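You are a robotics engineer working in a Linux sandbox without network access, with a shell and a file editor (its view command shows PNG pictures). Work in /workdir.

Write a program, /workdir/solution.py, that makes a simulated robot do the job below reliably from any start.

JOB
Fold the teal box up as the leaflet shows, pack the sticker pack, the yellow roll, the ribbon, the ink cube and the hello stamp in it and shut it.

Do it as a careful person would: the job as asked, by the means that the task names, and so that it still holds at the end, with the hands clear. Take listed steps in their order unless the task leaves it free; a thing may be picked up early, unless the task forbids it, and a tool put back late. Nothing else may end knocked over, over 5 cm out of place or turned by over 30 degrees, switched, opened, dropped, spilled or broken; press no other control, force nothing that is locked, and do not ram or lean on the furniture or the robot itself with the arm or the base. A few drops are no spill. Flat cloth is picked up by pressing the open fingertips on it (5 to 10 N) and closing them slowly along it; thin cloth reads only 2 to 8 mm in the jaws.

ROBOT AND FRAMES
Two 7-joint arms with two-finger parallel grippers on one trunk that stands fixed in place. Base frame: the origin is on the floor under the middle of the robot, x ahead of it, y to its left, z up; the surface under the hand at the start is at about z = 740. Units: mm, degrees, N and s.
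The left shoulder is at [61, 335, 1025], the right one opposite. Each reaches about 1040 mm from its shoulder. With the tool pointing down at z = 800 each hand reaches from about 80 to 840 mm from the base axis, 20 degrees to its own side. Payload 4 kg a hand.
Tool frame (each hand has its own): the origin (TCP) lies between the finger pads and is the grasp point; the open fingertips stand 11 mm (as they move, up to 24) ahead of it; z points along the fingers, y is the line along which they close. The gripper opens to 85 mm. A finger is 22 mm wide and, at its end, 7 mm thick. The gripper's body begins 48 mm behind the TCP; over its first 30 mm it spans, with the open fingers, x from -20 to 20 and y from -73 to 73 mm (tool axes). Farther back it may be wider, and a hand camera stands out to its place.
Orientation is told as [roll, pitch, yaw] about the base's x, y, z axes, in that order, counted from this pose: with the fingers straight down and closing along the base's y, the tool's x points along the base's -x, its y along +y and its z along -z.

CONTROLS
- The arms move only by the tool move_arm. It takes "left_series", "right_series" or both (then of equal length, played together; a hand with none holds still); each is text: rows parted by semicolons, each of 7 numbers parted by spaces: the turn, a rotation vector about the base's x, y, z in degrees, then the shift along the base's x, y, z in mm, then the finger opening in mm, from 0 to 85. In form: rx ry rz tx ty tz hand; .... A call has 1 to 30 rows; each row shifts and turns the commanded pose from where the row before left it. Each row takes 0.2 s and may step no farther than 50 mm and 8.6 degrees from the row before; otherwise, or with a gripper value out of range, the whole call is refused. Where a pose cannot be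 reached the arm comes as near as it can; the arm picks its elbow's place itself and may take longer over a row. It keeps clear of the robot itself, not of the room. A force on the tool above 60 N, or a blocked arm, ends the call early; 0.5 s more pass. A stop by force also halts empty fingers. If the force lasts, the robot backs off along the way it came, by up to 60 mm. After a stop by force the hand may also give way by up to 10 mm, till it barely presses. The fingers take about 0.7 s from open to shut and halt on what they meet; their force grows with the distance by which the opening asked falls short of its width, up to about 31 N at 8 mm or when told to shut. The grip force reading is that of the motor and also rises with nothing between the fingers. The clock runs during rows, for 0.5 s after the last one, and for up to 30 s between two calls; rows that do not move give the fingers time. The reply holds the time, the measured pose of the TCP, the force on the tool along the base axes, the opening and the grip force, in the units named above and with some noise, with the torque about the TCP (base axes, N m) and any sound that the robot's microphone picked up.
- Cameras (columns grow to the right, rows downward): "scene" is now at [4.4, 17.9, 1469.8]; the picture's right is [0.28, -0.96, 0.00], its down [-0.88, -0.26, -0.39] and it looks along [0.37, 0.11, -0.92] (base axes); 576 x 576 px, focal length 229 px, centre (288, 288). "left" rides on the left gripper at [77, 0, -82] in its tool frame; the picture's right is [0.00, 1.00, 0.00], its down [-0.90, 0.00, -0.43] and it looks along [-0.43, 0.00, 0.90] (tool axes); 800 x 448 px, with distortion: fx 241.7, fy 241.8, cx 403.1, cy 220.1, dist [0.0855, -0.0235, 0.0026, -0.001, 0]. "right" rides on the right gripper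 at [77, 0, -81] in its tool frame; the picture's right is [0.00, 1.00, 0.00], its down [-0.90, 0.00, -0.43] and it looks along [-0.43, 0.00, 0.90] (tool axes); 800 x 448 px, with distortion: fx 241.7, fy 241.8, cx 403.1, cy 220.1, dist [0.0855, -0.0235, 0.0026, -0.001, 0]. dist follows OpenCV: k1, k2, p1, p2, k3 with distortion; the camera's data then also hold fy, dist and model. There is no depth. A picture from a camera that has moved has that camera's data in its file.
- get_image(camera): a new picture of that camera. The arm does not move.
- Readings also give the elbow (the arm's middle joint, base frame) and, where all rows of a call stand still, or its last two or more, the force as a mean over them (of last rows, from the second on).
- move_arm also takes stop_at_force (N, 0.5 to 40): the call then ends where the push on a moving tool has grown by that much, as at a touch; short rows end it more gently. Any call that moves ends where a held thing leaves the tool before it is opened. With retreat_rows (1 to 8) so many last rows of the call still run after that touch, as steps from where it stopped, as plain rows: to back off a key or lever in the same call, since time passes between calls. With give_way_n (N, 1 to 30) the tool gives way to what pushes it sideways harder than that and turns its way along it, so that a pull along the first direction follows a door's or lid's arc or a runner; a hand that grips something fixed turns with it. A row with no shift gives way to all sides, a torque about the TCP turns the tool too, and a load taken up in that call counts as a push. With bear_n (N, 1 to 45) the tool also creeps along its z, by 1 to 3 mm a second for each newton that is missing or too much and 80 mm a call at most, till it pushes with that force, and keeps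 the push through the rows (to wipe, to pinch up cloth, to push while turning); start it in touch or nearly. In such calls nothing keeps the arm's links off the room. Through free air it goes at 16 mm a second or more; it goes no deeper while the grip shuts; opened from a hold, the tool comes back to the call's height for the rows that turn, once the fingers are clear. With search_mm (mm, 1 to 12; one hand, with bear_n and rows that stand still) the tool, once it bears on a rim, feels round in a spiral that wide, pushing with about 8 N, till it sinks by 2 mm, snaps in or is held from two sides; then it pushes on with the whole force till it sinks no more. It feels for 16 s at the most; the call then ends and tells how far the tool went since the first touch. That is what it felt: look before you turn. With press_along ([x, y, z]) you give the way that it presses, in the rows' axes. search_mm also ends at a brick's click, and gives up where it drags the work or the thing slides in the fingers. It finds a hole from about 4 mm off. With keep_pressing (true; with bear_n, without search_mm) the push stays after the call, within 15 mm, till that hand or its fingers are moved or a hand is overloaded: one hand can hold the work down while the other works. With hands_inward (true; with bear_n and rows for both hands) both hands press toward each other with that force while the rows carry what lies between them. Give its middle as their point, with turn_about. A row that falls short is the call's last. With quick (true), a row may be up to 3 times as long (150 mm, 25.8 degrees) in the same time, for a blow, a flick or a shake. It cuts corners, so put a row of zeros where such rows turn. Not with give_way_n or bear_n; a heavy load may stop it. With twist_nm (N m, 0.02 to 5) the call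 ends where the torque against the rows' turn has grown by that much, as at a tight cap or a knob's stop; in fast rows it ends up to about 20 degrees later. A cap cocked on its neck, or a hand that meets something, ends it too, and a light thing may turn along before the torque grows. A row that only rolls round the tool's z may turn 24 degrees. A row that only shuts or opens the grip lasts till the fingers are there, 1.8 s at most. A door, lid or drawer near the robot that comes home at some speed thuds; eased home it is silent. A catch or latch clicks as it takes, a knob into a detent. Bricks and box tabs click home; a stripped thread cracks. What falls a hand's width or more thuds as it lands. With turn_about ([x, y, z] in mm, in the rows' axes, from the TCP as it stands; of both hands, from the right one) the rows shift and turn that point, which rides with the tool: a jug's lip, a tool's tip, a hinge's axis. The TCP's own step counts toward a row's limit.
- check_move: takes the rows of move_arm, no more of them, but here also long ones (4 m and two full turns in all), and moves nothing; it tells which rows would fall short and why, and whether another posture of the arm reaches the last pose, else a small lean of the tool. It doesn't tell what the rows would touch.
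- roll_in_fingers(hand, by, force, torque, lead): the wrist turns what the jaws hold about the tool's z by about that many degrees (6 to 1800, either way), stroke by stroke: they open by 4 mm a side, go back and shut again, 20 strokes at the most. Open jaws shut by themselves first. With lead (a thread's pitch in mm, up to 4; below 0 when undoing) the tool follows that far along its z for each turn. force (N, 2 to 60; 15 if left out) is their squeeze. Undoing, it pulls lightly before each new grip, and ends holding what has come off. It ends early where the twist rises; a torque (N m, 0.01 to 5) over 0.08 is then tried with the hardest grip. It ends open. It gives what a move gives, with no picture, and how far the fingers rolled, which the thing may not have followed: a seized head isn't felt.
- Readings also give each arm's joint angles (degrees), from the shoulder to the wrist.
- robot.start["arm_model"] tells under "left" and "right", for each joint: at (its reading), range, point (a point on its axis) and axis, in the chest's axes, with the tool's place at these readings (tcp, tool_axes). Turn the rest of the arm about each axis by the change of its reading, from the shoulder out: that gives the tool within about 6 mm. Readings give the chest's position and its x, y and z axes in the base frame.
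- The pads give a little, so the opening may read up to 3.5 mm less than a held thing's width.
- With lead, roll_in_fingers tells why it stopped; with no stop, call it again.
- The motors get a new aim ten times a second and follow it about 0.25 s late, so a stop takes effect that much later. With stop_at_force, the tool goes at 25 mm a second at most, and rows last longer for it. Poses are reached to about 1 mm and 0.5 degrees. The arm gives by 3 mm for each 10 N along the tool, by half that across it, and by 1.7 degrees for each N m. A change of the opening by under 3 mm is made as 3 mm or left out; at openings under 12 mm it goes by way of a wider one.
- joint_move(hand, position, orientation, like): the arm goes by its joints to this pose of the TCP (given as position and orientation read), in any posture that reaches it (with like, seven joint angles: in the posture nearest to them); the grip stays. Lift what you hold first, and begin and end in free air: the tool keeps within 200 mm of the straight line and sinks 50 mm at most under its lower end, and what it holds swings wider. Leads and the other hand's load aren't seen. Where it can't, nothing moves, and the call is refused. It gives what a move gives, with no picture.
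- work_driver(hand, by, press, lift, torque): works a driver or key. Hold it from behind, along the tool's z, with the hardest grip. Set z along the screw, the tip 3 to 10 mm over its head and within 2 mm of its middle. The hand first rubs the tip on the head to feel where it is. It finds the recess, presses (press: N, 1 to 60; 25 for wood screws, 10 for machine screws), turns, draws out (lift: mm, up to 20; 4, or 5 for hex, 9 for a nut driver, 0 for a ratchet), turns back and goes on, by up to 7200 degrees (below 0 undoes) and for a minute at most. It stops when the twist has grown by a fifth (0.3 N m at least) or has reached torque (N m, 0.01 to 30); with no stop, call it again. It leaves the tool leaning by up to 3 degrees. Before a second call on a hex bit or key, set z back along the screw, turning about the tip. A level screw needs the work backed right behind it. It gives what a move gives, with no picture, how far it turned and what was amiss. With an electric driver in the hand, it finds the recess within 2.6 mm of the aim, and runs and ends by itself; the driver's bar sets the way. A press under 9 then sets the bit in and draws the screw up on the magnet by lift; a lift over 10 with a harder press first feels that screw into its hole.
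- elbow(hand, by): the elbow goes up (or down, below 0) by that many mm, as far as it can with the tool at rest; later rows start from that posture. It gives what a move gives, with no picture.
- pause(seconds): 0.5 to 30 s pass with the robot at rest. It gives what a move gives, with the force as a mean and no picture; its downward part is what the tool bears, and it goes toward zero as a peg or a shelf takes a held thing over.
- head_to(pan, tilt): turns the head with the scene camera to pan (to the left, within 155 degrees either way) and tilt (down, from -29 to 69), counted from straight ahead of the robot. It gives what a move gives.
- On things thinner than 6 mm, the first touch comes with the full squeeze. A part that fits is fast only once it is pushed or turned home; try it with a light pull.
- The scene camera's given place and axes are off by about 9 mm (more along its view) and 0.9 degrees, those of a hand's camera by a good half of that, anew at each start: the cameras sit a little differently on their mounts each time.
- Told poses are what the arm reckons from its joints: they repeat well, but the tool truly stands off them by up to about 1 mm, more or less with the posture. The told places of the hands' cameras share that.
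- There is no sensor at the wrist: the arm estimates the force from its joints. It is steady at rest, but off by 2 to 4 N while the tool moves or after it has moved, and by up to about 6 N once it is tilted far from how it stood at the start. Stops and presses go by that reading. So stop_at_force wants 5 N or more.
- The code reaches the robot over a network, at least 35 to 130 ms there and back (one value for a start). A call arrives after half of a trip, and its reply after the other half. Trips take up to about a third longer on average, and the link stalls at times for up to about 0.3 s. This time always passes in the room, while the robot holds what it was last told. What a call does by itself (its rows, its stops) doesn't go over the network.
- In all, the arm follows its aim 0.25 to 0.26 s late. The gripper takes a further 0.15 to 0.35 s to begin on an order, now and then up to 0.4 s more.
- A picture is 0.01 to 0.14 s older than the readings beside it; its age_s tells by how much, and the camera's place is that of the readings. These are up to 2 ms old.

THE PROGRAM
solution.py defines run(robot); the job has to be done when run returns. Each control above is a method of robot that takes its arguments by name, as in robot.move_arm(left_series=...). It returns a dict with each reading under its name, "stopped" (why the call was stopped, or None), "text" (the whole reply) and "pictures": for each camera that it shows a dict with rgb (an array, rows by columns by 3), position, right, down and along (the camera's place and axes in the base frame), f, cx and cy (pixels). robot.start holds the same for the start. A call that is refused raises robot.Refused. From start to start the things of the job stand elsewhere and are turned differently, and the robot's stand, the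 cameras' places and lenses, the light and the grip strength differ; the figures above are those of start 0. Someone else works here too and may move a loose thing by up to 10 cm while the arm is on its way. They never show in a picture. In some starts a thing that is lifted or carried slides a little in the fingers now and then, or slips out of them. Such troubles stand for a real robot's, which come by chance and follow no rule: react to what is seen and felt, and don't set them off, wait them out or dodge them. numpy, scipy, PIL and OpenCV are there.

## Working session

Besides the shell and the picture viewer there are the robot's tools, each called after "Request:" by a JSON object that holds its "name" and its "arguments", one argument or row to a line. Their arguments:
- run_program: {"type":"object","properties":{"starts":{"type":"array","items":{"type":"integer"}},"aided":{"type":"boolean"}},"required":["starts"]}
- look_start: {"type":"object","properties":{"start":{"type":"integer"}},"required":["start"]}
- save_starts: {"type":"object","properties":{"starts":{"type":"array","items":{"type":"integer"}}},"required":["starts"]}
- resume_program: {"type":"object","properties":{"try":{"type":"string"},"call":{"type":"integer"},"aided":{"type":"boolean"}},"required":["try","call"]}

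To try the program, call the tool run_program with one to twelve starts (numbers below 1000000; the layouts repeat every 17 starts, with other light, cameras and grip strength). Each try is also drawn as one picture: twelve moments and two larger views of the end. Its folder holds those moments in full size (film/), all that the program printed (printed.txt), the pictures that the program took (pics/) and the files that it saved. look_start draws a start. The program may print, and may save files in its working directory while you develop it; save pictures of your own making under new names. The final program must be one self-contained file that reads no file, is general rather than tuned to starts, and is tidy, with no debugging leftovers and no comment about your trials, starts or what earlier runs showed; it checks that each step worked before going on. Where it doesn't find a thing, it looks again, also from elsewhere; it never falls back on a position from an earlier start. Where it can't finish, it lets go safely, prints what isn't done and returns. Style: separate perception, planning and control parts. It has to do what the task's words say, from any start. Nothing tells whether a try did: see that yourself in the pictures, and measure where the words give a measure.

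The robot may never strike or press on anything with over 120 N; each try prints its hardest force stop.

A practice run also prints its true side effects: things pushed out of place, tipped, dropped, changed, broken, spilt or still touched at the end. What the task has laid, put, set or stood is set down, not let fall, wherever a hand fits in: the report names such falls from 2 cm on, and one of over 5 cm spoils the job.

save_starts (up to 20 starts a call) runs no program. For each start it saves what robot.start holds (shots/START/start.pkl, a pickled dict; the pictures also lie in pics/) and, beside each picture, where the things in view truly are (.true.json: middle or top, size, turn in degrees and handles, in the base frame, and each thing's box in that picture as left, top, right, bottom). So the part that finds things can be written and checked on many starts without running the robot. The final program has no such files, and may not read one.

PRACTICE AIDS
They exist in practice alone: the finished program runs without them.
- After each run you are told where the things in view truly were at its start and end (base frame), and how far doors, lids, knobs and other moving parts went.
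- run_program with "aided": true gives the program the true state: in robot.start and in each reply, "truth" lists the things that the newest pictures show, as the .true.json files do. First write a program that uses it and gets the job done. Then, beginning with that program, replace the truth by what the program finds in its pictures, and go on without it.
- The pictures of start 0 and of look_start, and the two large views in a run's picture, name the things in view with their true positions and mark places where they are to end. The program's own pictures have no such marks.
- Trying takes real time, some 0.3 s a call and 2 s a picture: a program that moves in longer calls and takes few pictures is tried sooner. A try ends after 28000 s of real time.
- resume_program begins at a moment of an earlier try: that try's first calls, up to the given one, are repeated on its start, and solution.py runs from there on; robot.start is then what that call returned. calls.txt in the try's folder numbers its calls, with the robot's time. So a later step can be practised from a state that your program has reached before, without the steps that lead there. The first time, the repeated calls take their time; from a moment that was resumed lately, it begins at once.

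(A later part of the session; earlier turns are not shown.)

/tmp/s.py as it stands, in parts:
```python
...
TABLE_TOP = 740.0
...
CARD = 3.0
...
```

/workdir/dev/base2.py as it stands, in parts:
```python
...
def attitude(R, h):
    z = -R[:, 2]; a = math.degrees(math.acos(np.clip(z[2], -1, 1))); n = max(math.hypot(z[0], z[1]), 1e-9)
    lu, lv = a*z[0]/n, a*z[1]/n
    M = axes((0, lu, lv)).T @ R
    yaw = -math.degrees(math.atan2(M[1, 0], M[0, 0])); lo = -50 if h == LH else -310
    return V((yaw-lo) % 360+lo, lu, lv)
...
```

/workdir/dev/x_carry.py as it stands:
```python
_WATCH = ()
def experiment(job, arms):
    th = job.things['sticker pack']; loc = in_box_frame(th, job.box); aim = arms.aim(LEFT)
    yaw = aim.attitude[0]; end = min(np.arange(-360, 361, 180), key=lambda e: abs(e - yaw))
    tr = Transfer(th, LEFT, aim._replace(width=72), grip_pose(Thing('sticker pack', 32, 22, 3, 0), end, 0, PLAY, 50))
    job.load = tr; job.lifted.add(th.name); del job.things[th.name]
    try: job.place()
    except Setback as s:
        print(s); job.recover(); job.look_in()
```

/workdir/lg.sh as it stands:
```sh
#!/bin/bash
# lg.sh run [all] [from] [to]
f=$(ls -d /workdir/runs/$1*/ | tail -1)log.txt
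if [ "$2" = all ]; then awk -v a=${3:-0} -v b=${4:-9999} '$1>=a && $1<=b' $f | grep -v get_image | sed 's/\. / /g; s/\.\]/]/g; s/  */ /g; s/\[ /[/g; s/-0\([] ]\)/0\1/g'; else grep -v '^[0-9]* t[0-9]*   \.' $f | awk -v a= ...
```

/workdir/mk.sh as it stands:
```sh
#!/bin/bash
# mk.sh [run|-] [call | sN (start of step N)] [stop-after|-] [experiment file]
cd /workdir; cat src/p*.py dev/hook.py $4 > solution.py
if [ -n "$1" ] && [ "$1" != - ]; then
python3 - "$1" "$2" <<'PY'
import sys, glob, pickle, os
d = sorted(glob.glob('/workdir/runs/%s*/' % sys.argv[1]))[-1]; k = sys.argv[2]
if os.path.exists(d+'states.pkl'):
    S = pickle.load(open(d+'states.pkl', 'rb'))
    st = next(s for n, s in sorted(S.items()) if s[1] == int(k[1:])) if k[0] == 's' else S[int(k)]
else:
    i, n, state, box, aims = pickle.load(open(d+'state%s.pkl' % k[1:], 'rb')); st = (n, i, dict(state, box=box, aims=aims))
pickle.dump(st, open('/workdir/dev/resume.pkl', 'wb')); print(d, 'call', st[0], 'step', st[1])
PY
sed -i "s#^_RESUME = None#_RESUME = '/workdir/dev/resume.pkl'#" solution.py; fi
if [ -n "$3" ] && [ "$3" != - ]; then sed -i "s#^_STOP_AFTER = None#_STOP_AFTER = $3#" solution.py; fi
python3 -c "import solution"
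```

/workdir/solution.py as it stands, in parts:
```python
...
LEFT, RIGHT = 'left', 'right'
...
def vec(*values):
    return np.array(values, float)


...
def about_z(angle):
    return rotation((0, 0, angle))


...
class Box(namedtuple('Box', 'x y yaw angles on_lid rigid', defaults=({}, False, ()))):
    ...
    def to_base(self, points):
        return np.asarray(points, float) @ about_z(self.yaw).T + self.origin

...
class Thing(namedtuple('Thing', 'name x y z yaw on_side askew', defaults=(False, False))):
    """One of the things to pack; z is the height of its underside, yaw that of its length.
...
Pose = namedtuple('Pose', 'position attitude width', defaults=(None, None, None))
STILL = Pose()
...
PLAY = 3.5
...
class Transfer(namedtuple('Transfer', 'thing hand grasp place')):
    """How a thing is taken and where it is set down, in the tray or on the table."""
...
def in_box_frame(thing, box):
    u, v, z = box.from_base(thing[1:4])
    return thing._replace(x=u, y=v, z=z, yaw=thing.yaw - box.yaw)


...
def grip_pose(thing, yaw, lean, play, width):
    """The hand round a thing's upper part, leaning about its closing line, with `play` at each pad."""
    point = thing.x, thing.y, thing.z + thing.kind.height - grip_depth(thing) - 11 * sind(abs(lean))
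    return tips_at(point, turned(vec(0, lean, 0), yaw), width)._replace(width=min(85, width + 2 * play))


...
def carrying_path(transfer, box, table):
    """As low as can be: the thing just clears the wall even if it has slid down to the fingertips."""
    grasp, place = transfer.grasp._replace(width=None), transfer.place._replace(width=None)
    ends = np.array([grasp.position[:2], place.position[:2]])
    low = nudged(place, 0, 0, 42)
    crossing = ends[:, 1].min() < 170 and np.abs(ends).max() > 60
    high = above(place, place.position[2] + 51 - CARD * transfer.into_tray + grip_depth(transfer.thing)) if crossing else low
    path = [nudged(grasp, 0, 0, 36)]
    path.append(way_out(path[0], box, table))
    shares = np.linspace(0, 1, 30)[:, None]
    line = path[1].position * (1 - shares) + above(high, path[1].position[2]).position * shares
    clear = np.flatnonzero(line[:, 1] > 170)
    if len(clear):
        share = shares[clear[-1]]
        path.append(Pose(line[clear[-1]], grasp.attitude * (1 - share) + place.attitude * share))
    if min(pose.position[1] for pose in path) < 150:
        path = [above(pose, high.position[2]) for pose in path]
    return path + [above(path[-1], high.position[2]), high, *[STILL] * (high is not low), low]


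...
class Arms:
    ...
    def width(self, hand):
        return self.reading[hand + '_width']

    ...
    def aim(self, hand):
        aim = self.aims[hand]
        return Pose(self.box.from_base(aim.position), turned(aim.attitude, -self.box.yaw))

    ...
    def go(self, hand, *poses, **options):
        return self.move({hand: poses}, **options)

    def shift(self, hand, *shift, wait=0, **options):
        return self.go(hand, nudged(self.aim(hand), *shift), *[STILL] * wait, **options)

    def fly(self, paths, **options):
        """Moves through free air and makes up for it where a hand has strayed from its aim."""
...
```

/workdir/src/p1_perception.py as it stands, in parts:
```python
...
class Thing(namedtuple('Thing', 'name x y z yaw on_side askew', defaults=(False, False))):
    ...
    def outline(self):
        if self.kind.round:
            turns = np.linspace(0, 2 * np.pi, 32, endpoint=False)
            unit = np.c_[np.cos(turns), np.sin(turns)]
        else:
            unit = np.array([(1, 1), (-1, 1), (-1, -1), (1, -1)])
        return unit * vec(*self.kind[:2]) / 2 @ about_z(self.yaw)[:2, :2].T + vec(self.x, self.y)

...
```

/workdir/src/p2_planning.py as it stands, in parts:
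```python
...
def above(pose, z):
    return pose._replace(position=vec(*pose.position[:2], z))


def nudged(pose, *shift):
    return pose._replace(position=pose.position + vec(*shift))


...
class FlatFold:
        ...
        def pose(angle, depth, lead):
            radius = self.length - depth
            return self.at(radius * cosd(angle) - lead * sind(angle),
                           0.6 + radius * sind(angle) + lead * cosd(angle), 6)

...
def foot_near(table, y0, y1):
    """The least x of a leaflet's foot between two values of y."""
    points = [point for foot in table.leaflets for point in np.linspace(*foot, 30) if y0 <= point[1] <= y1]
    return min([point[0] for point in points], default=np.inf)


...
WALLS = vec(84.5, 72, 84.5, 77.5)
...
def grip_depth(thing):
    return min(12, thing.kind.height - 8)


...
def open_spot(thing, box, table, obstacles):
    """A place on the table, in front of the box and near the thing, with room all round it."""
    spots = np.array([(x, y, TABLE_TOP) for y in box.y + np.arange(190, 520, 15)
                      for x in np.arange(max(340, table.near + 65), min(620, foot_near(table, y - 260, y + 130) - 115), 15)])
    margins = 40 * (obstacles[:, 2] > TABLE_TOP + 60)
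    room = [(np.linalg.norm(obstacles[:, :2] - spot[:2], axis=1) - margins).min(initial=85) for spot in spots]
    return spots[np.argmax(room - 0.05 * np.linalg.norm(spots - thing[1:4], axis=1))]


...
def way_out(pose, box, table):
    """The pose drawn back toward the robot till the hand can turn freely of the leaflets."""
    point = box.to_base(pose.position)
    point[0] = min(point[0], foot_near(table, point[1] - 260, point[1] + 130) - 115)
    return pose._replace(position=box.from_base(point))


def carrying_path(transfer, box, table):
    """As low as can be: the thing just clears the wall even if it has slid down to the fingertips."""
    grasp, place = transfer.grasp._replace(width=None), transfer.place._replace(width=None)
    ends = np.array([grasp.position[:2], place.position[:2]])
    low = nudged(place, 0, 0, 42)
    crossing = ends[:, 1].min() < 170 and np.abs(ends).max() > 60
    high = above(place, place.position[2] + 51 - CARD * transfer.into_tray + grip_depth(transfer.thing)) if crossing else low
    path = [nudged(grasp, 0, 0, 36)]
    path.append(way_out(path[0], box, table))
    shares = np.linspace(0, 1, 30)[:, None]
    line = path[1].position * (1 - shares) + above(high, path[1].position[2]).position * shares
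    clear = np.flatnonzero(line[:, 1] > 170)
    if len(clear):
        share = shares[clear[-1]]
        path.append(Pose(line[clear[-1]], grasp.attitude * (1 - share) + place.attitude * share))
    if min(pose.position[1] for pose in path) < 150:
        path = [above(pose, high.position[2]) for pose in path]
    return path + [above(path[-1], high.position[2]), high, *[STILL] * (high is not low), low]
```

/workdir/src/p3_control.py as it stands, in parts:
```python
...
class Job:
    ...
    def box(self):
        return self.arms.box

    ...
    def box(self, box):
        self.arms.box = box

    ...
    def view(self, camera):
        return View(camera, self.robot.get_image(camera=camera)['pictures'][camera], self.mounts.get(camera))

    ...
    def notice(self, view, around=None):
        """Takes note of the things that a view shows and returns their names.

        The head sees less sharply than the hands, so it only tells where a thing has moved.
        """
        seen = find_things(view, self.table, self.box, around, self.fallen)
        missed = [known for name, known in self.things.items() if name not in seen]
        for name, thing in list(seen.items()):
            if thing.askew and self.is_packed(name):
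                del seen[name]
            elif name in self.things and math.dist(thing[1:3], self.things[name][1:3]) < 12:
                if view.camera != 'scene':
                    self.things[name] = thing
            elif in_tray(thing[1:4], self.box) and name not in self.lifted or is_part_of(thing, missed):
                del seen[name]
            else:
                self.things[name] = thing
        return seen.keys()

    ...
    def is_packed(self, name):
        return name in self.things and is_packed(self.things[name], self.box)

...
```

```bash
cd /workdir; sed -n 300,580p src/p1_perception.py
```

```text
    pixels = np.mgrid[step // 2:columns:step, step // 2:rows:step].reshape(2, -1).T
    rgb, points = view.colours(pixels), view.on_plane(pixels, TABLE_TOP)
    keep = ~is_black(rgb) & (np.abs(box.from_base(points) + vec(0, 60, 0)) < (260, 380, 1)).all(1)
    points, teal = points[keep], is_teal(rgb[keep])
    return lambda model: np.sum(np.isfinite(first_hits(model.frames(), view.position, points)) != teal)


def measure_box(views, box, choices=()):
    """The box as the views show it; `choices` lists angles that the last step may have left."""
    unsure = set()
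    for name, panel in PANELS.items():
        if panel.parent in unsure or choices and all(name in angles for angles in choices):
            unsure.add(name)
    if box.on_lid and 'back' in unsure:
        unsure = set(PANELS) - {'lid', 'flap', 'far wing', 'near wing'}
    box = refine_box(views, box, (12, 7, 4), unsure)
    if not choices:
        return refine_box(views, box, (5, 3, 2))
    tests = [cover_test(view, box) for view in views]

    def support(candidate, reach=2):
        found, expected = edge_counts(views, candidate, reach)
        return found - 0.35 * expected - sum(test(candidate) for test in tests)

    candidates = sorted([box.folded(angles) for angles in choices], key=lambda b: -support(b, 3))
    return max([refine_box(views, candidate, (5, 3, 2)) for candidate in candidates[:4]], key=support)


def panel_corners(box):
    """The corners of each panel, in the base frame."""
    return [np.c_[panel.outline, np.full(len(panel.outline), CARD)] @ turn.T + shift
            for panel, turn, shift in zip(PANELS.values(), *box.frames())]


def box_shadow(plan, box):
    return np.any([plan.shadow_of(corners) for corners in panel_corners(box)], 0)


def search_box(view, box, yaws):
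    """The box, folded as it is, where its shape best covers the teal in the view, or None."""
    plan = Plan(view, (-200, -1200), (1400, 2100), TABLE_TOP + CARD, 5)
    teal = is_teal(plan.rgb).astype(np.float32)
    best, found = 0.5, None
    for yaw in yaws:
        stencil = Plan(view, (box.x - 380, box.y - 380), (760, 760), plan.z, plan.step)
        inside = box_shadow(stencil, box.moved(box.x, box.y, yaw))
        weights = (2.0 * inside - stencil.morph(inside, cv2.MORPH_DILATE, 50)) / inside.sum()
        _, score, _, cell = cv2.minMaxLoc(cv2.matchTemplate(teal, weights.astype(np.float32), cv2.TM_CCORR))
        if score > best:
            best, found = score, box.moved(*(plan.place(cell) + 380), yaw)
    return found


def seek_box(view, box, choices):
    """The box after it has moved far, folded as before or as some of the choices say, or None."""
    shapes = [box] + [box.folded(angles) for angles in choices[::1 + len(choices) // 8]]
    found = [search_box(view, shape, box.yaw + np.arange(-40, 41, 4)) for shape in shapes]
    found = [refine_box([view], place, (6, 4, 2)) for place in found if place]
    return max(found, key=lambda place: agreement([view], place), default=None)


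Table = namedtuple('Table', 'near right leaflets')
LEAFLET_WIDTH, LEAFLET_HEIGHT, LEAFLET_SLOPE = 420, 265, 0.36


def find_table(view, box):
    """The table's near edge (x), its right end (y) and the foot lines of the leaflets on it."""
    plan = Plan(view, (60, -1000), (900, 1700), TABLE_TOP, 2.5)
    card = plan.morph(box_shadow(plan, box), cv2.MORPH_DILATE, 10)
    ratio = plan.against_table((np.abs(plan.x - box.x - 30) < 120) & ~card)
    bare = plan.morph(is_table(ratio, 1.3) & (ratio.mean(-1) > 0.7), cv2.MORPH_OPEN, 10)

    def end_of(places, start, known, axis):
        share = (bare & known).sum(axis) / np.maximum(known.sum(axis), 1)
        gone = places[(places < start) & (share < 0.4)]
        return gone.max() + plan.step / 2 if len(gone) else places[0]

    near = end_of(plan.x[:, 0], box.x, ~card & (np.abs(plan.y - box.y - 100) < 400), 1)
    right = end_of(plan.y[0], box.y - 290, ~card & (np.abs(plan.x - near - 180) < 160), 0)
    return Table(near, right, find_leaflets(plan, (plan.x > near + 150) & (plan.y > right + 20), ratio))


def find_leaflets(plan, region, ratio):
    """Long straight lines behind which the grey table turns to pale card."""
    def behind(values, by):
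        return np.roll(values, -round(by / plan.step), 0)

    light = cv2.GaussianBlur(np.log(plan.rgb.mean(-1) + 1), (0, 0), 1.0)
    rise = behind(light, 2.5) - behind(light, -2.5)
    step = region & (rise >= behind(rise, 2.5)) & (rise > behind(rise, -2.5)) & (rise > 0.04)
    step &= np.maximum(behind(light, 5), behind(light, 15)) > np.maximum(behind(light, -12), behind(light, -22)) + 0.07
    step &= behind(ratio.max(-1) < 1.2 * ratio.min(-1), -15) & behind(ratio.max(-1) < 1.5 * ratio.min(-1), 5)
    points = np.c_[plan.x[step], plan.y[step]]
    feet = []
    while len(points):
        best = points[:0]
        for slant in np.arange(-25, 25.1, 0.5):
            depth = points @ vec(cosd(slant), sind(slant))
            counts, bins = np.histogram(depth, np.arange(0, 1300, 2.0))
            counts = np.convolve(counts, np.ones(3), 'same')
            line = points[np.abs(depth - bins[counts.argmax()] - 1) < 4]
            line = line[line[:, 1].argsort()]
            ends = np.searchsorted(line[:, 1], line[:, 1] + LEAFLET_WIDTH + 10)
            first = (ends - np.arange(len(line))).argmax()
            best = max(best, line[first:ends[first]], key=len)
        if len(best) * plan.step < 110:
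            break
        slope = np.polyfit(best[:, 1], best[:, 0], 1)
        feet.append([vec(np.polyval(slope, y), y) for y in best[[0, -1], 1]])
        hidden = (points[:, 0] > np.polyval(slope, points[:, 1]) - 10) \
            & (np.abs(points[:, 1] - best[[0, -1], 1].mean()) < np.ptp(best[:, 1]) / 2 + 30)
        points = points[~hidden]
    return feet


Kind = namedtuple('Kind', 'length width height round vivid')
KINDS = {
    'ribbon': Kind(42, 42, 18, True, True),
    'ink cube': Kind(33, 33, 19, False, True),
    'yellow roll': Kind(47, 47, 22, True, True),
    'sticker pack': Kind(70, 50, 16, False, False),
    'hello stamp': Kind(50, 30, 20, False, False),
}
TRAY_MOUTH = [(u, v, 46) for u in (-81, 81) for v in (-75, 72)]
TRAY_SHADE = 1.5


class Thing(namedtuple('Thing', 'name x y z yaw on_side askew', defaults=(False, False))):
    """One of the things to pack; z is the height of its underside, yaw that of its length.

    One that is `askew` seems to lean or to lie on something, so its place is only roughly known.
    """

    @property
    def kind(self):
        kind = KINDS[self.name]
        return kind._replace(width=kind.height, height=kind.width) if self.on_side else kind

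    def postures(self):
        """The ways in which it may lie after a fall."""
        kind = KINDS[self.name]
        return [self._replace(on_side=on_side) for on_side in (False, True)[:1 + (kind.width < 40)]]

    def outline(self):
        if self.kind.round:
            turns = np.linspace(0, 2 * np.pi, 32, endpoint=False)
            unit = np.c_[np.cos(turns), np.sin(turns)]
        else:
            unit = np.array([(1, 1), (-1, 1), (-1, -1), (1, -1)])
        return unit * vec(*self.kind[:2]) / 2 @ about_z(self.yaw)[:2, :2].T + vec(self.x, self.y)

    def corners(self):
        return np.array([(*p, self.z + h) for p in self.outline() for h in (0, self.kind.height)])


def in_tray(point, box):
    return np.abs(box.from_base(point)).max() < 85


def is_part_of(thing, others):
    """Whether what looks like a pale thing may be no more than the label on one of the others."""
    return not thing.kind.vivid and any(cv2.pointPolygonTest(np.float32(other.outline()), thing[1:3], True) > -3
                                        for other in others)


def colour_masks(ratio):
    """For each thing, the cells that have its colour."""
    r, g, b = np.moveaxis(ratio, -1, 0)
    lit = ratio.max(-1) > 0.3
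    return {
        'ribbon': lit & (g > 1.3 * r) & (b < 0.72 * g),
        'ink cube': lit & (b > 1.2 * g) & (r > 0.98 * g) & (b > 1.08 * r),
        'yellow roll': lit & (b < 0.55 * g) & (g > 0.72 * r) & (g < 1.2 * r),
        'sticker pack': (r > 1.05) & (r > 0.96 * g) & (r < 1.5 * g) & (b > 0.92 * g),
        'hello stamp': lit & (b > 0.42 * g) & (b < 0.9 * g) & (r > 0.98 * g) & (r < 1.6 * g),
    }


def leaflet_corners(foot):
    back = vec(LEAFLET_SLOPE * LEAFLET_HEIGHT, 0, LEAFLET_HEIGHT)
    return np.array([vec(*end, TABLE_TOP) + offset for end in foot for offset in (0, back, vec(200, 0, 0))])


def patches(plan, mask, least, most):
    """The connected parts of a mask, filled to their hulls, with an area in the range (mm2)."""
    for contour in cv2.findContours(mask.astype(np.uint8), cv2.RETR_EXTERNAL, cv2.CHAIN_APPROX_NONE)[0]:
        hull = cv2.convexHull(contour)
        if least < cv2.contourArea(hull) * plan.step ** 2 < most:
            yield cv2.fillConvexPoly(np.zeros(mask.shape, np.uint8), hull, 1) > 0


def find_things(view, table, box, around=None, fallen=()):
    """The things to pack that the view shows, on the whole table or in a square `around` a place.

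    Those named in `fallen` may lie on their sides or askew.
    """
    if around is None:
        plan = Plan(view, (table.near, table.right), (650, 1400), TABLE_TOP + 18, 2.5)
    else:
        plan = Plan(view, vec(*around) - 190, (380, 380), TABLE_TOP + 18, 2.5 if view.camera == 'scene' else 1.25)
    top = (plan.x > table.near + 4) & (plan.y > table.right + 6) & (plan.rgb.max(-1) > 0)
    for foot in table.leaflets:
        top &= ~plan.morph(plan.shadow_of(leaflet_corners(foot)), cv2.MORPH_DILATE, 16)
    card = is_teal(plan.rgb)
    sample = top & ~card & ~is_black(plan.rgb) & (plan.x < table.near + 420)
    if sample.mean() < 0.02:
        return {}
    ratio = plan.against_table(sample)
    if box.angle('front') > 80:
        ratio[plan.shadow_of(box.to_base(TRAY_MOUTH))] *= TRAY_SHADE
    colours = colour_masks(ratio)
    grey = (ratio.max(-1) < 1.14 * ratio.min(-1)) & (ratio.mean(-1) < 1.2) & (plan.rgb.min(-1) < 243)
    cool = (ratio[..., 0] < np.minimum(0.93 * ratio[..., 1], 1.3)) & (ratio[..., 2] > 0.8 * ratio[..., 1])
    dark = top & ~card & (ratio.max(-1) < 0.5) & (view.camera == 'scene')
    matter = top & (~grey & ~cool & ~is_black(plan.rgb) & (ratio.max(-1) > 0.3) | colours['ribbon'])
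    fringe = plan.morph(np.pad(plan.rgb.max(-1) == 0, 1, constant_values=True), cv2.MORPH_DILATE, 5)[1:-1, 1:-1]
    things = {}

    def sightings(name, seeds):
        kind = KINDS[name]
        seeds = plan.morph(plan.morph(seeds, cv2.MORPH_CLOSE, 2 * plan.step), cv2.MORPH_OPEN, 2 * plan.step)
        for patch in patches(plan, seeds, 0.35 * kind.length * kind.width, 2.6 * kind.length * kind.width):
            if colours[name][patch].mean() >= 0.1 and not (patch & fringe).any():
                middle = vec(plan.x[patch].mean(), plan.y[patch].mean(), TABLE_TOP)
                guess = Thing(name, *middle + vec(0, 0, CARD * in_tray(middle, box)), 0)
                yield patch, guess.postures() if name in fallen else [guess]

    for name, kind in KINDS.items():
        found = []
        for patch, ways in sightings(name, matter & colours[name] if kind.vivid else matter):
            body = patch | matter & plan.morph(patch, cv2.MORPH_DILATE, 4 * plan.step * kind.vivid)
            cost, thing = min(fit_silhouette(plan, way, body) for way in ways)
            crowding = dark[plan.morph(patch, cv2.MORPH_DILATE, 40) & ~patch].mean()
            if cost < 1.2 + 0.6 * plan.step + 1.2 * (thing.z > TABLE_TOP):
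                found.append((cost + 20 * crowding, thing))
        if found and min(found)[0] < 6:
            things[name] = min(found)[1]
            matter &= ~plan.morph(plan.shadow_of(things[name].corners()), cv2.MORPH_DILATE, 4 * plan.step)
    for name in set(fallen) - set(things) if view.camera != 'scene' else ():
        found = [fit_silhouette(plan, way._replace(z=way.z + rise), patch)
                 for patch, ways in sightings(name, matter & colours[name]) for way in ways for rise in (0, 18)]
        if found and min(found)[0] < 7:
            thing = min(found)[1]
            things[name] = thing._replace(z=TABLE_TOP + CARD * in_tray(thing[1:4], box), askew=True)
    return things


def fit_silhouette(plan, guess, mask):
    """The misfit and the thing, placed so that its outline in the plan best matches the mask's.

    The mask may hold the thing's top alone, where its sides lie in deep shade.
    """
    ways = np.array([(cosd(a), sind(a)) for a in range(0, 360, 6)])
    seen = (np.c_[plan.x[mask], plan.y[mask]] @ ways.T).max(0) + plan.step / 2
    slopes = np.c_[ways, np.ones(len(ways))]
    fits = []
    for yaw, top_only in itertools.product([0] if guess.kind.round else np.arange(-90, 90, 1.5), (0, 1)):
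        misses = seen - (plan.flatten(guess._replace(yaw=yaw).corners()[top_only::1 + top_only]) @ ways.T).max(0)
        weights = np.ones(len(ways))
        for _ in range(4):
            shift = np.linalg.lstsq(slopes * weights[:, None], misses * weights, rcond=None)[0]
            left = np.abs(misses - slopes @ shift)
            weights = 1 / np.sqrt(1 + (left / plan.step) ** 2)
        cost = np.minimum(left, 4 * plan.step).mean() + 0.6 * max(0, abs(shift[2]) - plan.step) + 0.4 * top_only
        fits.append((cost, guess._replace(x=guess.x + shift[0], y=guess.y + shift[1], yaw=yaw)))
    return min(fits)


def find_clutter(view, box, table, things):
    """Whatever else is on the table, as points with a guess of its height."""
    plan = Plan(view, (table.near + 12, table.right + 12), (410, 1300), TABLE_TOP, 5)
    known = [leaflet_corners(foot) for foot in table.leaflets] + [thing.corners() for thing in things]
    card = is_teal(plan.rgb) & plan.morph(box_shadow(plan, box), cv2.MORPH_DILATE, 60)
    known = np.any([card, box_shadow(plan, box)] + [plan.shadow_of(corners) for corners in known], 0)
    free = ~plan.morph(known, cv2.MORPH_DILATE, 20)
    clutter = plan.morph(free & ~is_table(plan.against_table(free), 1.5), cv2.MORPH_OPEN, 10)
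    points = [np.zeros((0, 3))]
    for patch in patches(plan, clutter, 300, 25000):
        height = 32 if patch.sum() * plan.step ** 2 < 2500 else 130
        points.append(np.c_[plan.x[patch], plan.y[patch], np.full(patch.sum(), TABLE_TOP + height)][::3])
    return np.vstack(points)
```

```bash
cd /workdir; ./mk.sh 084_start90 291 7 dev/x_carry.py; sed -i 's/place.position\[2\] + 51 - CARD/place.position[2] + 46 - CARD/' solution.py; grep -n "46 - CARD" solution.py
```

```text
/workdir/runs/084_start90/ call 291 step 7
1349:    high = above(place, place.position[2] + 46 - CARD * transfer.into_tray + grip_depth(transfer.thing)) if crossing else low
```

Request:
{"name": "resume_program", "arguments": {
  "try": "084_start90",
  "call": 291,
  "aided": true
}}

```text
start 90: the program ran to its end; ended at 784 s after 7 calls; force stops 0; side effects: none; picture: runs/087_start90/film.png
truly, at the start (base frame, mm): teal box middle [388.0, -229.0, 741.0], turned 172.0 degrees; sticker pack middle [369.0, 82.0, 748.0], turned -104.0 degrees; teal box inside top [388.0, -230.0, 743.0], turned 172.0 degrees; yellow roll middle [358.0, 177.0, 751.0], turned 91.0 degrees; ribbon middle [476.0, 42.0, 749.0], turned 8.0 degrees; ink cube middle [284.0, 67.0, 749.0], turned -111.0 degrees; hello stamp middle [495.0, 217.0, 750.0], turned 79.0 degrees; teal box leaflet middle [681.0, -165.0, 873.0], turned -91.0 degrees; teal box left side middle [496.0, -245.0, 741.0], turned to 0.0 degrees (shut 90.0, open 0.0); black thumb nut middle [450.0, 400.0, 867.0], turned -90.0 degrees; teal box left front ear middle [512.0, -139.0, 741.0], turned to -0.0 degrees (shut 90.0, open 0.0); white drive gear middle [450.0, 400.0, 853.0], turned -90.0 degrees; orange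 collar middle [450.0, 400.0, 841.0], turned -90.0 degrees; teal box left back ear middle [481.0, -347.0, 741.0], turned to 0.0 degrees (shut 90.0, open 0.0); ball bearing middle [450.0, 400.0, 829.0], turned -90.0 degrees; brass sleeve middle [450.0, 400.0, 815.0], turned -90.0 degrees
truly, at the end (base frame, mm): teal box middle [401.0, -239.0, 741.0], turned -177.0 degrees; sticker pack middle [431.0, -214.0, 751.0], turned -177.0 degrees; teal box inside top [401.0, -240.0, 743.0], turned -177.0 degrees; yellow roll middle [358.0, 177.0, 751.0], turned 91.0 degrees; ribbon middle [476.0, 42.0, 749.0], turned 8.0 degrees; ink cube middle [284.0, 67.0, 749.0], turned -111.0 degrees; hello stamp middle [495.0, 217.0, 750.0], turned 79.0 degrees; teal box wall top middle [397.0, -160.0, 787.0], turned to 79.7 degrees (shut 90.0, open 0.0); teal box inner wall middle [397.0, -164.0, 766.0], turned to 99.2 degrees (shut 90.0, open 0.0); teal box left side middle [488.0, -234.0, 764.0], turned to 88.7 degrees (shut 90.0, open 0.0); teal box left front ear middle [455.0, -157.0, 765.0], turned to 89.6 degrees (shut 90.0, open 0.0); teal box front wall middle [396.0, -157.0, 764.0], turned to 89.4 degrees (shut 90.0, open 0.0); teal box right front ear middle [338.0, -164.0, 765.0], turned to 89.6 degrees (shut 90.0, open 0.0); teal box left back ear middle [467.0, -315.0, 765.0], turned to 86.1 degrees (shut 90.0, open 0.0); teal box right side middle [314.0, -244.0, 764.0], turned to 88.7 degrees (shut 90.0, open 0.0); teal box back wall middle [407.0, -338.0, 756.0], turned to 39.7 degrees (shut 90.0, open 0.0)
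truly, parts that move: teal box left side turns from 90 (shut) to 0 (open) degrees: 0 at the start, 0 to 88.7 on the way, 88.7 at the end; teal box left front ear turns from 90 (shut) to 0 (open) degrees: -0 at the start, -0 to 89.6 on the way, 89.6 at the end; teal box left back ear turns from 90 (shut) to 0 (open) degrees: 0 at the start, 0 to 86.1 on the way, 86.1 at the end; teal box lid flap turns from 90 (shut) to 0 (open) degrees: 51.9 at the start, 51.9 to 51.9 on the way, 51.9 at the end; teal box right lid wing turns from 90 (shut) to 0 (open) degrees: 94 at the start, 94 to 94 on the way, 94 at the end; teal box lid turns from 90 (shut) to 0 (open) degrees: -0 at the start, -0 to -0 on the way, -0 at the end; teal box front wall turns from 90 (shut) to 0 (open) degrees: 89.4 at the start, 89.4 to 89.4 on the way, 89.4 at the end; teal box wall top turns from 90 (shut) to 0 (open) degrees: 79.7 at the start, 79.7 to 79.7 on the way, 79.7 at the end
```

```bash
cd /workdir; cat > dev/x_fall.py <<'E'
_WATCH = ()
def experiment(job, arms):
    th = job.things['sticker pack']; aim = arms.aim(LEFT)
    yaw = aim.attitude[0]; end = min(np.arange(-360, 361, 180), key=lambda e: abs(e - yaw))
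    tr = Transfer(th, LEFT, aim._replace(width=72), grip_pose(Thing('sticker pack', 32, 22, 3, 0), end, 0, PLAY, 50))
    path = carrying_path(tr, job.box, job.table)
    arms.go(LEFT, path[0], step=15); arms.fly({LEFT: [*path[1:], STILL]}, step=35)
    print(arms.width(LEFT))
    arms.go(LEFT, *[Pose(width=62)]*4); arms.shift(LEFT, 0, 0, 60, wait=3)
E
./mk.sh 084_start90 291 7 dev/x_fall.py; sed -i 's/place.position\[2\] + 51 - CARD/place.position[2] + 46 - CARD/' solution.py; ls runs/086_start90 | head -20
```

```text
/workdir/runs/084_start90/ call 291 step 7
calls.txt
film
film.png
log.txt
m297.pkl
m300.pkl
pics
printed.txt
solution.py
states.pkl
```

Request:
{"name": "resume_program", "arguments": {
  "try": "084_start90",
  "call": 291,
  "aided": true
}}

```text
start 90: the program ran to its end; ended at 779 s after 4 calls; force stops 0; side effects: sticker pack was let fall 4 cm into its place; picture: runs/088_start90/film.png
truly, at the start (base frame, mm): teal box middle [388.0, -229.0, 741.0], turned 172.0 degrees; sticker pack middle [369.0, 82.0, 748.0], turned -104.0 degrees; teal box inside top [388.0, -230.0, 743.0], turned 172.0 degrees; yellow roll middle [358.0, 177.0, 751.0], turned 91.0 degrees; ribbon middle [476.0, 42.0, 749.0], turned 8.0 degrees; ink cube middle [284.0, 67.0, 749.0], turned -111.0 degrees; hello stamp middle [495.0, 217.0, 750.0], turned 79.0 degrees; teal box leaflet middle [681.0, -165.0, 873.0], turned -91.0 degrees; teal box left side middle [496.0, -245.0, 741.0], turned to 0.0 degrees (shut 90.0, open 0.0); black thumb nut middle [450.0, 400.0, 867.0], turned -90.0 degrees; teal box left front ear middle [512.0, -139.0, 741.0], turned to -0.0 degrees (shut 90.0, open 0.0); white drive gear middle [450.0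, 400.0, 853.0], turned -90.0 degrees; orange collar middle [450.0, 400.0, 841.0], turned -90.0 degrees; teal box left back ear middle [481.0, -347.0, 741.0], turned to 0.0 degrees (shut 90.0, open 0.0); ball bearing middle [450.0, 400.0, 829.0], turned -90.0 degrees; brass sleeve middle [450.0, 400.0, 815.0], turned -90.0 degrees
truly, at the end (base frame, mm): teal box middle [401.0, -239.0, 741.0], turned -177.0 degrees; sticker pack middle [431.0, -216.0, 751.0], turned -175.0 degrees; teal box inside top [401.0, -240.0, 743.0], turned -177.0 degrees; yellow roll middle [358.0, 177.0, 751.0], turned 91.0 degrees; ribbon middle [476.0, 42.0, 749.0], turned 8.0 degrees; ink cube middle [284.0, 67.0, 749.0], turned -111.0 degrees; hello stamp middle [495.0, 217.0, 750.0], turned 79.0 degrees; teal box wall top middle [397.0, -160.0, 787.0], turned to 79.7 degrees (shut 90.0, open 0.0); teal box left side middle [488.0, -234.0, 764.0], turned to 88.7 degrees (shut 90.0, open 0.0); teal box inner wall middle [397.0, -164.0, 766.0], turned to 99.2 degrees (shut 90.0, open 0.0); teal box left front ear middle [455.0, -157.0, 765.0], turned to 89.6 degrees (shut 90.0, open 0.0); teal box front wall middle [396.0, -157.0, 764.0], turned to 89.4 degrees (shut 90.0, open 0.0); teal box lid flap middle [414.0, -472.0, 886.0], turned to 51.9 degrees (shut 90.0, open 0.0); teal box left back ear middle [467.0, -315.0, 765.0], turned to 86.1 degrees (shut 90.0, open 0.0); teal box right front ear middle [338.0, -164.0, 765.0], turned to 89.6 degrees (shut 90.0, open 0.0); teal box right side middle [314.0, -244.0, 764.0], turned to 88.7 degrees (shut 90.0, open 0.0)
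truly, parts that move: teal box left side turns from 90 (shut) to 0 (open) degrees: 0 at the start, 0 to 88.7 on the way, 88.7 at the end; teal box left front ear turns from 90 (shut) to 0 (open) degrees: -0 at the start, -0 to 89.6 on the way, 89.6 at the end; teal box left back ear turns from 90 (shut) to 0 (open) degrees: 0 at the start, 0 to 86.1 on the way, 86.1 at the end; teal box lid flap turns from 90 (shut) to 0 (open) degrees: 51.9 at the start, 51.9 to 51.9 on the way, 51.9 at the end; teal box right lid wing turns from 90 (shut) to 0 (open) degrees: 94 at the start, 94 to 94 on the way, 94 at the end; teal box lid turns from 90 (shut) to 0 (open) degrees: -0 at the start, -0 to -0 on the way, -0 at the end; teal box front wall turns from 90 (shut) to 0 (open) degrees: 89.4 at the start, 89.4 to 89.4 on the way, 89.4 at the end; teal box wall top turns from 90 (shut) to 0 (open) degrees: 79.7 at the start, 79.7 to 79.7 on the way, 79.7 at the end
49.2
```

```bash
cd /workdir; cp -r src src_bak_0300; python3 - <<'E'
import re
p='src/p2_planning.py'; s=open(p).read()
i=s.index('def carrying_path')
s=s[:i]+'''def carrying_path(transfer, box, table):
    """As low as can be: the thing just clears the wall even if it has slid down to the fingertips."""
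    grasp, place = transfer.grasp._replace(width=None), transfer.place._replace(width=None)
    ends = np.array([grasp.position[:2], place.position[:2]])
    low = nudged(place, 0, 0, 42)
    high = low.position[2]
    if ends[:, 1].min() < 170 and np.abs(ends).max() > 60:
        high = place.position[2] + 51 - CARD * transfer.into_tray + grip_depth(transfer.thing)
    path = [nudged(grasp, 0, 0, 36)]
    path.append(way_out(path[0], box, table))
    shares = np.linspace(0, 1, 40)[:, None]
    line = path[1].position * (1 - shares) + above(place, path[1].position[2]).position * shares
    clear = np.flatnonzero(line[:, 1] > 170)
    if len(clear):
        share = shares[clear[-1]]
        path.append(Pose(line[clear[-1]], grasp.attitude * (1 - share) + place.attitude * share))
    if min(pose.position[1] for pose in path) < 150:
        path = [above(pose, high) for pose in path]
    size = np.abs(transfer.thing._replace(x=0, y=0, yaw=place.attitude[0]).outline()).max(0)
    inside = line[(np.abs(line[:, :2]) < WALLS[:2] - size - 12).all(1)]
    if transfer.into_tray and len(inside):
        return path + [above(path[-1], high), above(place._replace(position=inside[0]), high), low]
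    return path + [above(path[-1], high), above(place, high), STILL, low]
'''
s=s.replace('''    spots = np.array([(x, y, TABLE_TOP) for y in box.y + np.arange(190, 520, 15)
                      for x in np.arange(max(340, table.near + 65), min(620, foot_near(table, y - 260, y + 130) - 115), 15)])
''','''    spots = np.array([(x, y, TABLE_TOP) for y in box.y + np.arange(190, 520, 15)
                      for x in np.arange(max(340, table.near + 65), 620, 15)
                      if x < foot_near(table, y - 260, y + 130) - 115])
''')
open(p,'w').write(s)
E
awk 'length>120{print FILENAME": "FNR}' src/*.py; ./lg.sh 084_start74 all 262 300 | cut -c1-220
```

```text
262 t641 M 0.80 0.81 all 0.83 [445.3 -238.5 1.8] err [0.3 -0.5 -0.2] fs 89/89 ns 89/89 ffe 90/90 fbe 89/86 nfe 90/90 nbe 88/94 front 90/89 rim 81/80 inner 98/99 back 39/38 flap 50/52 fw 100/99 nw 93/93
262 t641 ===== 7 packing the sticker pack
263 t646 fly 1428 l [-1 84 130] F[1 -3 -1] w0.0 r [-76 -319 261] F[-1 1 2] w0.0 j39,67 near side=88.7 near front ear=89.6 front=89.4 rim=79.8 inner=99.2 
264 t651 fly 1428 l [156 212 106] F[1 0 2] w72.9 r [-75 -319 260] F[-1 0 1] w0.0 j72,67 near side=88.7 near front ear=89.6 front=89.4 rim=79.8 inner=99.2 
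265 t651 T left ribbon [53.4 159.7 -1.8] e[-0.3 -0.2 0 ] cube [254.2 277.5 -76.8] e[-1.3 -0.2 0 ] pack [155.2 211.1 -64.8] e[-0.2 -0.7 0 ] stamp [74.1 354.6 -18.3] e[-0.8 1.3 0.5]
266 t655 fly 1428 l [154 211 106] F[1 0 1] w72.9 r [-75 -319 260] F[-1 0 1] w0.0 j72,67 near side=88.7 near front ear=89.6 front=89.4 rim=79.8 inner=99.2 
267 t656 pick 1947 l [155 211 58] F[4 -2 -1] w72.9 r [-75 -319 260] F[-1 0 2] w0.0 j66,67 near side=88.7 near front ear=89.6 front=89.4 rim=79.8 inner=99.2 
268 t659 pick 1948 l [154 212 29] F[0 -2 -2] w72.9 r [-75 -319 260] F[-1 0 2] w0.0 j63,67 near side=88.7 near front ear=89.6 front=89.4 rim=79.8 inner=99.2 
269 t662 pick 1950 l [155 211 30] F[-1 -2 1] w49.2 r [-75 -319 260] F[-1 0 2] w0.0 j63,67 near side=88.7 near front ear=89.6 front=89.4 rim=79.8 inner=99.2 
270 t663 place 1961 l [154 212 65] F[1 1 -2] w49.2 r [-75 -319 260] F[-1 0 1] w0.0 j67,67 near side=88.7 near front ear=89.6 front=89.4 rim=79.8 inner=99.2 
271 t664 fly 1428 l [104 163 98] F[1 -1 -1] w40.9 r [-75 -319 260] F[-1 0 1] w0.0 j68,67 near side=88.7 near front ear=89.6 front=89.4 rim=79.8 inner=99.2 stopped in row 5 (left hand): the held thing left the tool; the c
271 t664 !! packing the sticker pack: it slipped out of the fingers
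272 t666 release 1621 l [104 163 212] F[1 -1 -3] w40.9 r [-75 -319 260] F[-1 0 1] w0.0 j84,67 near side=88.7 near front ear=89.6 front=89.4 rim=79.8 inner=99.2 
273 t669 fly 1428 l [0 150 212] F[1 -1 -1] w0.0 r [0 -170 212] F[-2 0 1] w0.0 j73,59 near side=88.7 near front ear=89.6 front=89.4 rim=79.8 inner=99.2 
275 t669 M 0.79 0.82 all 0.83 [445 -238.5 2 ] err [0 -0.5 0 ] fs 89/89 ns 89/89 ffe 90/90 fbe 88/86 nfe 90/90 nbe 88/94 front 90/89 rim 81/80 inner 98/99 back 39/38 flap 51/52 fw 98/99 nw 93/93
276 t672 fly 1428 l [1 150 212] F[1 -1 -1] w0.0 r [-77 -319 260] F[-2 -1 1] w0.0 j73,67 near side=88.7 near front ear=89.6 front=89.4 rim=79.8 inner=99.2 
277 t675 fly 1428 l [-45 1 151] F[2 -2 1] w84.8 r [-76 -319 260] F[-1 0 1] w0.0 j80,67 near side=88.7 near front ear=89.6 front=89.4 rim=79.8 inner=99.2 
278 t675 M 0.81 all 0.81 [445.3 -237.6 1.9] err [0.3 0.4 -0.1] fs 89/89 ns 89/89 ffe 90/90 fbe 88/86 nfe 90/90 nbe 88/94 front 90/89 rim 81/80 inner 98/99 back 40/40 flap 51/52 fw 98/99 nw 93/93
278 t675 T left ribbon [54.6 158.9 -1.9] e[0.5 0.1 0 ]
279 t678 fly 1428 l [-45 0 150] F[2 -3 -1] w84.8 r [-76 -320 260] F[-1 0 1] w0.0 j80,67 near side=88.7 near front ear=89.6 front=89.4 rim=79.8 inner=99.2 
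280 t678 M 0.81 all 0.81 [445.3 -237.5 1.9] err [0.3 0.5 -0.1] fs 89/89 ns 89/89 ffe 90/90 fbe 88/86 nfe 90/90 nbe 88/94 front 90/89 rim 81/80 inner 98/99 back 40/40 flap 51/52 fw 98/99 nw 93/93
280 t678 T left ribbon [54.6 158.9 -1.9] e[0.6 0.1 0 ]
281 t684 fly 1428 l [-39 800 260] F[2 -2 -1] w84.8 r [-76 -320 260] F[-1 0 1] w0.0 j67,67 near side=88.7 near front ear=89.6 front=89.4 rim=79.8 inner=99.2 
282 t684 T scene ribbon [42.7 160.2 -1.9] e[-11.3 1 0 ] cube [256.9 276 -69.4] e[0.9 -0.1 7.5] roll [0.5 260.2 -1.9] e[-0.9 0.5 0 ] stamp [77 352.6 -24.4] e[1.5 0.4 -5.5]
283 t686 head_to {'pan': 0, 'tilt': 62} pic 71
284 t686 T scene ribbon [159.3 553.5 -1.9] e[91.9 398 0 ] cube [257.6 276.7 -76.9] e[1.5 0.6 0 ] roll [1 260.4 -1.9] e[-0.4 0.8 0 ] stamp [77.9 353.6 -27.4] e[2.3 1.5 -8.5]
285 t689 head_to {'pan': -25, 'tilt': 60} pic 72
286 t689 T scene ribbon [43.6 159.3 -1.9] e[-10.5 0.2 0 ] cube [256.6 276 19.1] e[0.6 -0.1 6 ] roll [0.4 260.2 -1.9] e[-1 0.5 0 ] pack [111.7 174.2 -51.4] e[1.1 -0.7 -0.5] stamp [76.6 353 -22.9] e[1 0.8 -4 ]
287 t696 fly 1428 l [112 174 106] F[1 -1 0] w60.1 r [-76 -320 260] F[0 0 1] w0.0 j67,67 near side=88.7 near front ear=89.6 front=89.4 rim=79.8 inner=99.2 
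288 t696 T left ribbon [53.8 158.6 -1.9] e[-0.3 -0.3 0 ] cube [254.3 275.1 -76.9] e[-1.8 -1 0 ] roll [0.1 260.6 -1.9] e[-1.3 0.9 0 ] pack [111.4 174.2 -51.4] e[0.8 -0.7 -0.5]
288 t696 !! packing the sticker pack: there is no room to take it
289 t728 release 1621 l [112 175 214] F[2 -1 0] w60.1 r [-76 -320 260] F[0 0 1] w0.0 j83,67 near side=88.7 near front ear=89.6 front=89.4 rim=79.8 inner=99.2 
290 t730 fly 1428 l [0 150 213] F[2 -1 1] w0.0 r [0 -170 213] F[-1 -1 1] w0.0 j73,59 near side=88.7 near front ear=89.6 front=89.4 rim=79.8 inner=99.2 
292 t730 M 0.80 0.81 all 0.83 [445.1 -238.4 1.9] err [0.1 -0.4 -0.1] fs 89/89 ns 89/89 ffe 90/90 fbe 88/86 nfe 90/90 nbe 88/94 front 90/89 rim 81/80 inner 98/99 back 39/40 flap 51/52 fw 98/99 nw 93/93
293 t734 fly 1428 l [0 151 213] F[2 -2 1] w0.0 r [-76 -319 260] F[0 0 1] w0.0 j74,67 near side=88.7 near front ear=89.6 front=89.4 rim=79.8 inner=99.2 
294 t736 fly 1428 l [-44 0 150] F[0 -1 0] w85.1 r [-76 -319 260] F[-1 -1 1] w0.0 j81,67 near side=88.7 near front ear=89.6 front=89.4 rim=79.8 inner=99.2 
295 t736 M 0.81 all 0.81 [445.2 -237.6 1.9] err [0.2 0.4 -0.1] fs 89/89 ns 89/89 ffe 90/90 fbe 89/86 nfe 90/90 nbe 88/94 front 90/89 rim 81/80 inner 98/99 back 40/40 flap 51/52 fw 98/99 nw 93/93
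295 t736 T left ribbon [54.3 158.6 -1.9] e[0.2 -0.3 0 ]
296 t737 fly 1428 l [-44 0 150] F[2 -2 0] w85.1 r [-76 -320 260] F[-1 -1 1] w0.0 j81,67 near side=88.7 near front ear=89.6 front=89.4 rim=79.8 inner=99.2 
297 t737 M 0.81 all 0.81 [445.1 -237.6 1.9] err [0.1 0.4 -0.1] fs 89/89 ns 89/89 ffe 90/90 fbe 88/86 nfe 90/90 nbe 88/94 front 90/89 rim 81/80 inner 98/99 back 40/40 flap 51/52 fw 98/99 nw 93/93
297 t737 T left ribbon [54.6 158.9 -1.9] e[0.4 0 0 ]
298 t744 fly 1428 l [-37 800 260] F[2 -3 -2] w85.1 r [-76 -320 260] F[-1 0 1] w0.0 j68,67 near side=88.7 near front ear=89.6 front=89.4 rim=79.8 inner=99.2 
299 t744 T scene ribbon [43.7 159.6 -1.9] e[-10.6 0.4 0 ] cube [256.8 276 -72.4] e[0.5 -0.1 4.5] roll [0.8 260.1 -1.9] e[-0.8 0.3 0 ] pack [111.9 174 -51.4] e[1.1 -0.9 -0.5] stamp [77 352.7 -27.4] e[1.2 0.5 -8.5]
299 t744 !! packing the sticker pack: there is no room to take it
300 t777 fly 1428 l [0 149 213] F[1 -1 1] w0.0 r [0 -170 213] F[-1 0 1] w0.0 j74,59 near side=88.7 near front ear=89.6 front=89.4 rim=79.8 inner=99.2 
```

```bash
cd /workdir; python3 - <<'E'
import sys; sys.path.insert(0,'dev')
p='src/p3_control.py'; s=open(p).read()
s=s.replace("""            if thing.askew and self.is_packed(name):
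""","""            if (thing.askew or view.camera == 'scene') and self.is_packed(name):
""")
open(p,'w').write(s)
E
cat > dev/x_block.py <<'E'
_WATCH = ()
def experiment(job, arms):
    th = job.things['sticker pack']; aim = arms.aim(LEFT); rb = in_box_frame(job.things['ribbon'], job.box)
    yaw = aim.attitude[0]
    side = about_z(yaw)[:, 1]; side = side * (1 if side[0] < 0 else -1)
    spot = vec(rb.x, rb.y, 0) + side * _GAP
    tgt = Pose(vec(*spot[:2], aim.position[2]))
    arms.shift(LEFT, 0, 0, 45, step=15); arms.go(LEFT, above(tgt, aim.position[2] + 45), STILL, STILL)
    arms.go(LEFT, above(tgt, aim.position[2] + _DROP), STILL, step=10, stop_at_force=7)
    arms.go(LEFT, *[Pose(width=54)]*4); arms.go(LEFT, above(tgt, 110), step=20)
    job.fallen['sticker pack'] = job.box.to_base(tgt.position); job.lifted.add(th.name); del job.things[th.name]
    return True
E
./mk.sh 084_start90 291 7 dev/x_block.py; echo "_GAP, _DROP = 55, 20" >> solution.py
```

```text
/workdir/runs/084_start90/ call 291 step 7
```

Request:
{"name": "resume_program", "arguments": {
  "try": "084_start90",
  "call": 291,
  "aided": true
}}

```text
start 90: the program ran to its end; ended at 894 s after 34 calls; force stops 0; side effects: none; picture: runs/089_start90/film.png
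truly, at the start (base frame, mm): teal box middle [388.0, -229.0, 741.0], turned 172.0 degrees; sticker pack middle [369.0, 82.0, 748.0], turned -104.0 degrees; teal box inside top [388.0, -230.0, 743.0], turned 172.0 degrees; yellow roll middle [358.0, 177.0, 751.0], turned 91.0 degrees; ribbon middle [476.0, 42.0, 749.0], turned 8.0 degrees; ink cube middle [284.0, 67.0, 749.0], turned -111.0 degrees; hello stamp middle [495.0, 217.0, 750.0], turned 79.0 degrees; teal box leaflet middle [681.0, -165.0, 873.0], turned -91.0 degrees; teal box left side middle [496.0, -245.0, 741.0], turned to 0.0 degrees (shut 90.0, open 0.0); black thumb nut middle [450.0, 400.0, 867.0], turned -90.0 degrees; teal box left front ear middle [512.0, -139.0, 741.0], turned to -0.0 degrees (shut 90.0, open 0.0); white drive gear middle [450.0, 400.0, 853.0], turned -90.0 degrees; orange collar middle [450.0, 400.0, 841.0], turned -90.0 degrees; teal box left back ear middle [481.0, -347.0, 741.0], turned to 0.0 degrees (shut 90.0, open 0.0); ball bearing middle [450.0, 400.0, 829.0], turned -90.0 degrees; brass sleeve middle [450.0, 400.0, 815.0], turned -90.0 degrees
truly, at the end (base frame, mm): teal box middle [401.0, -239.0, 741.0], turned -177.0 degrees; sticker pack middle [431.0, -213.0, 751.0], turned -176.0 degrees; teal box inside top [401.0, -240.0, 743.0], turned -177.0 degrees; yellow roll middle [358.0, 177.0, 751.0], turned 91.0 degrees; ribbon middle [476.0, 42.0, 749.0], turned 8.0 degrees; ink cube middle [284.0, 67.0, 749.0], turned -111.0 degrees; hello stamp middle [495.0, 217.0, 750.0], turned 79.0 degrees; teal box right side middle [314.0, -244.0, 764.0], turned to 88.7 degrees (shut 90.0, open 0.0); teal box wall top middle [397.0, -160.0, 787.0], turned to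 79.7 degrees (shut 90.0, open 0.0); teal box lid flap middle [414.0, -472.0, 886.0], turned to 51.9 degrees (shut 90.0, open 0.0); teal box right front ear middle [338.0, -164.0, 765.0], turned to 89.6 degrees (shut 90.0, open 0.0); teal box right back ear middle [344.0, -322.0, 765.0], turned to 86.3 degrees (shut 90.0, open 0.0); teal box inner wall middle [397.0, -164.0, 766.0], turned to 99.2 degrees (shut 90.0, open 0.0); teal box front wall middle [396.0, -157.0, 764.0], turned to 89.4 degrees (shut 90.0, open 0.0); teal box back wall middle [407.0, -338.0, 756.0], turned to 39.7 degrees (shut 90.0, open 0.0); teal box left front ear middle [455.0, -157.0, 765.0], turned to 89.6 degrees (shut 90.0, open 0.0)
truly, parts that move: teal box left side turns from 90 (shut) to 0 (open) degrees: 0 at the start, 0 to 88.7 on the way, 88.7 at the end; teal box left front ear turns from 90 (shut) to 0 (open) degrees: -0 at the start, -0 to 89.6 on the way, 89.6 at the end; teal box left back ear turns from 90 (shut) to 0 (open) degrees: 0 at the start, 0 to 86.1 on the way, 86.1 at the end; teal box lid flap turns from 90 (shut) to 0 (open) degrees: 51.9 at the start, 51.9 to 51.9 on the way, 51.9 at the end; teal box right lid wing turns from 90 (shut) to 0 (open) degrees: 94 at the start, 94 to 94 on the way, 94 at the end; teal box lid turns from 90 (shut) to 0 (open) degrees: -0 at the start, -0 to -0 on the way, -0 at the end; teal box front wall turns from 90 (shut) to 0 (open) degrees: 89.4 at the start, 89.4 to 89.4 on the way, 89.4 at the end; teal box wall top turns from 90 (shut) to 0 (open) degrees: 79.7 at the start, 79.7 to 79.7 on the way, 79.7 at the end
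done t=894
```

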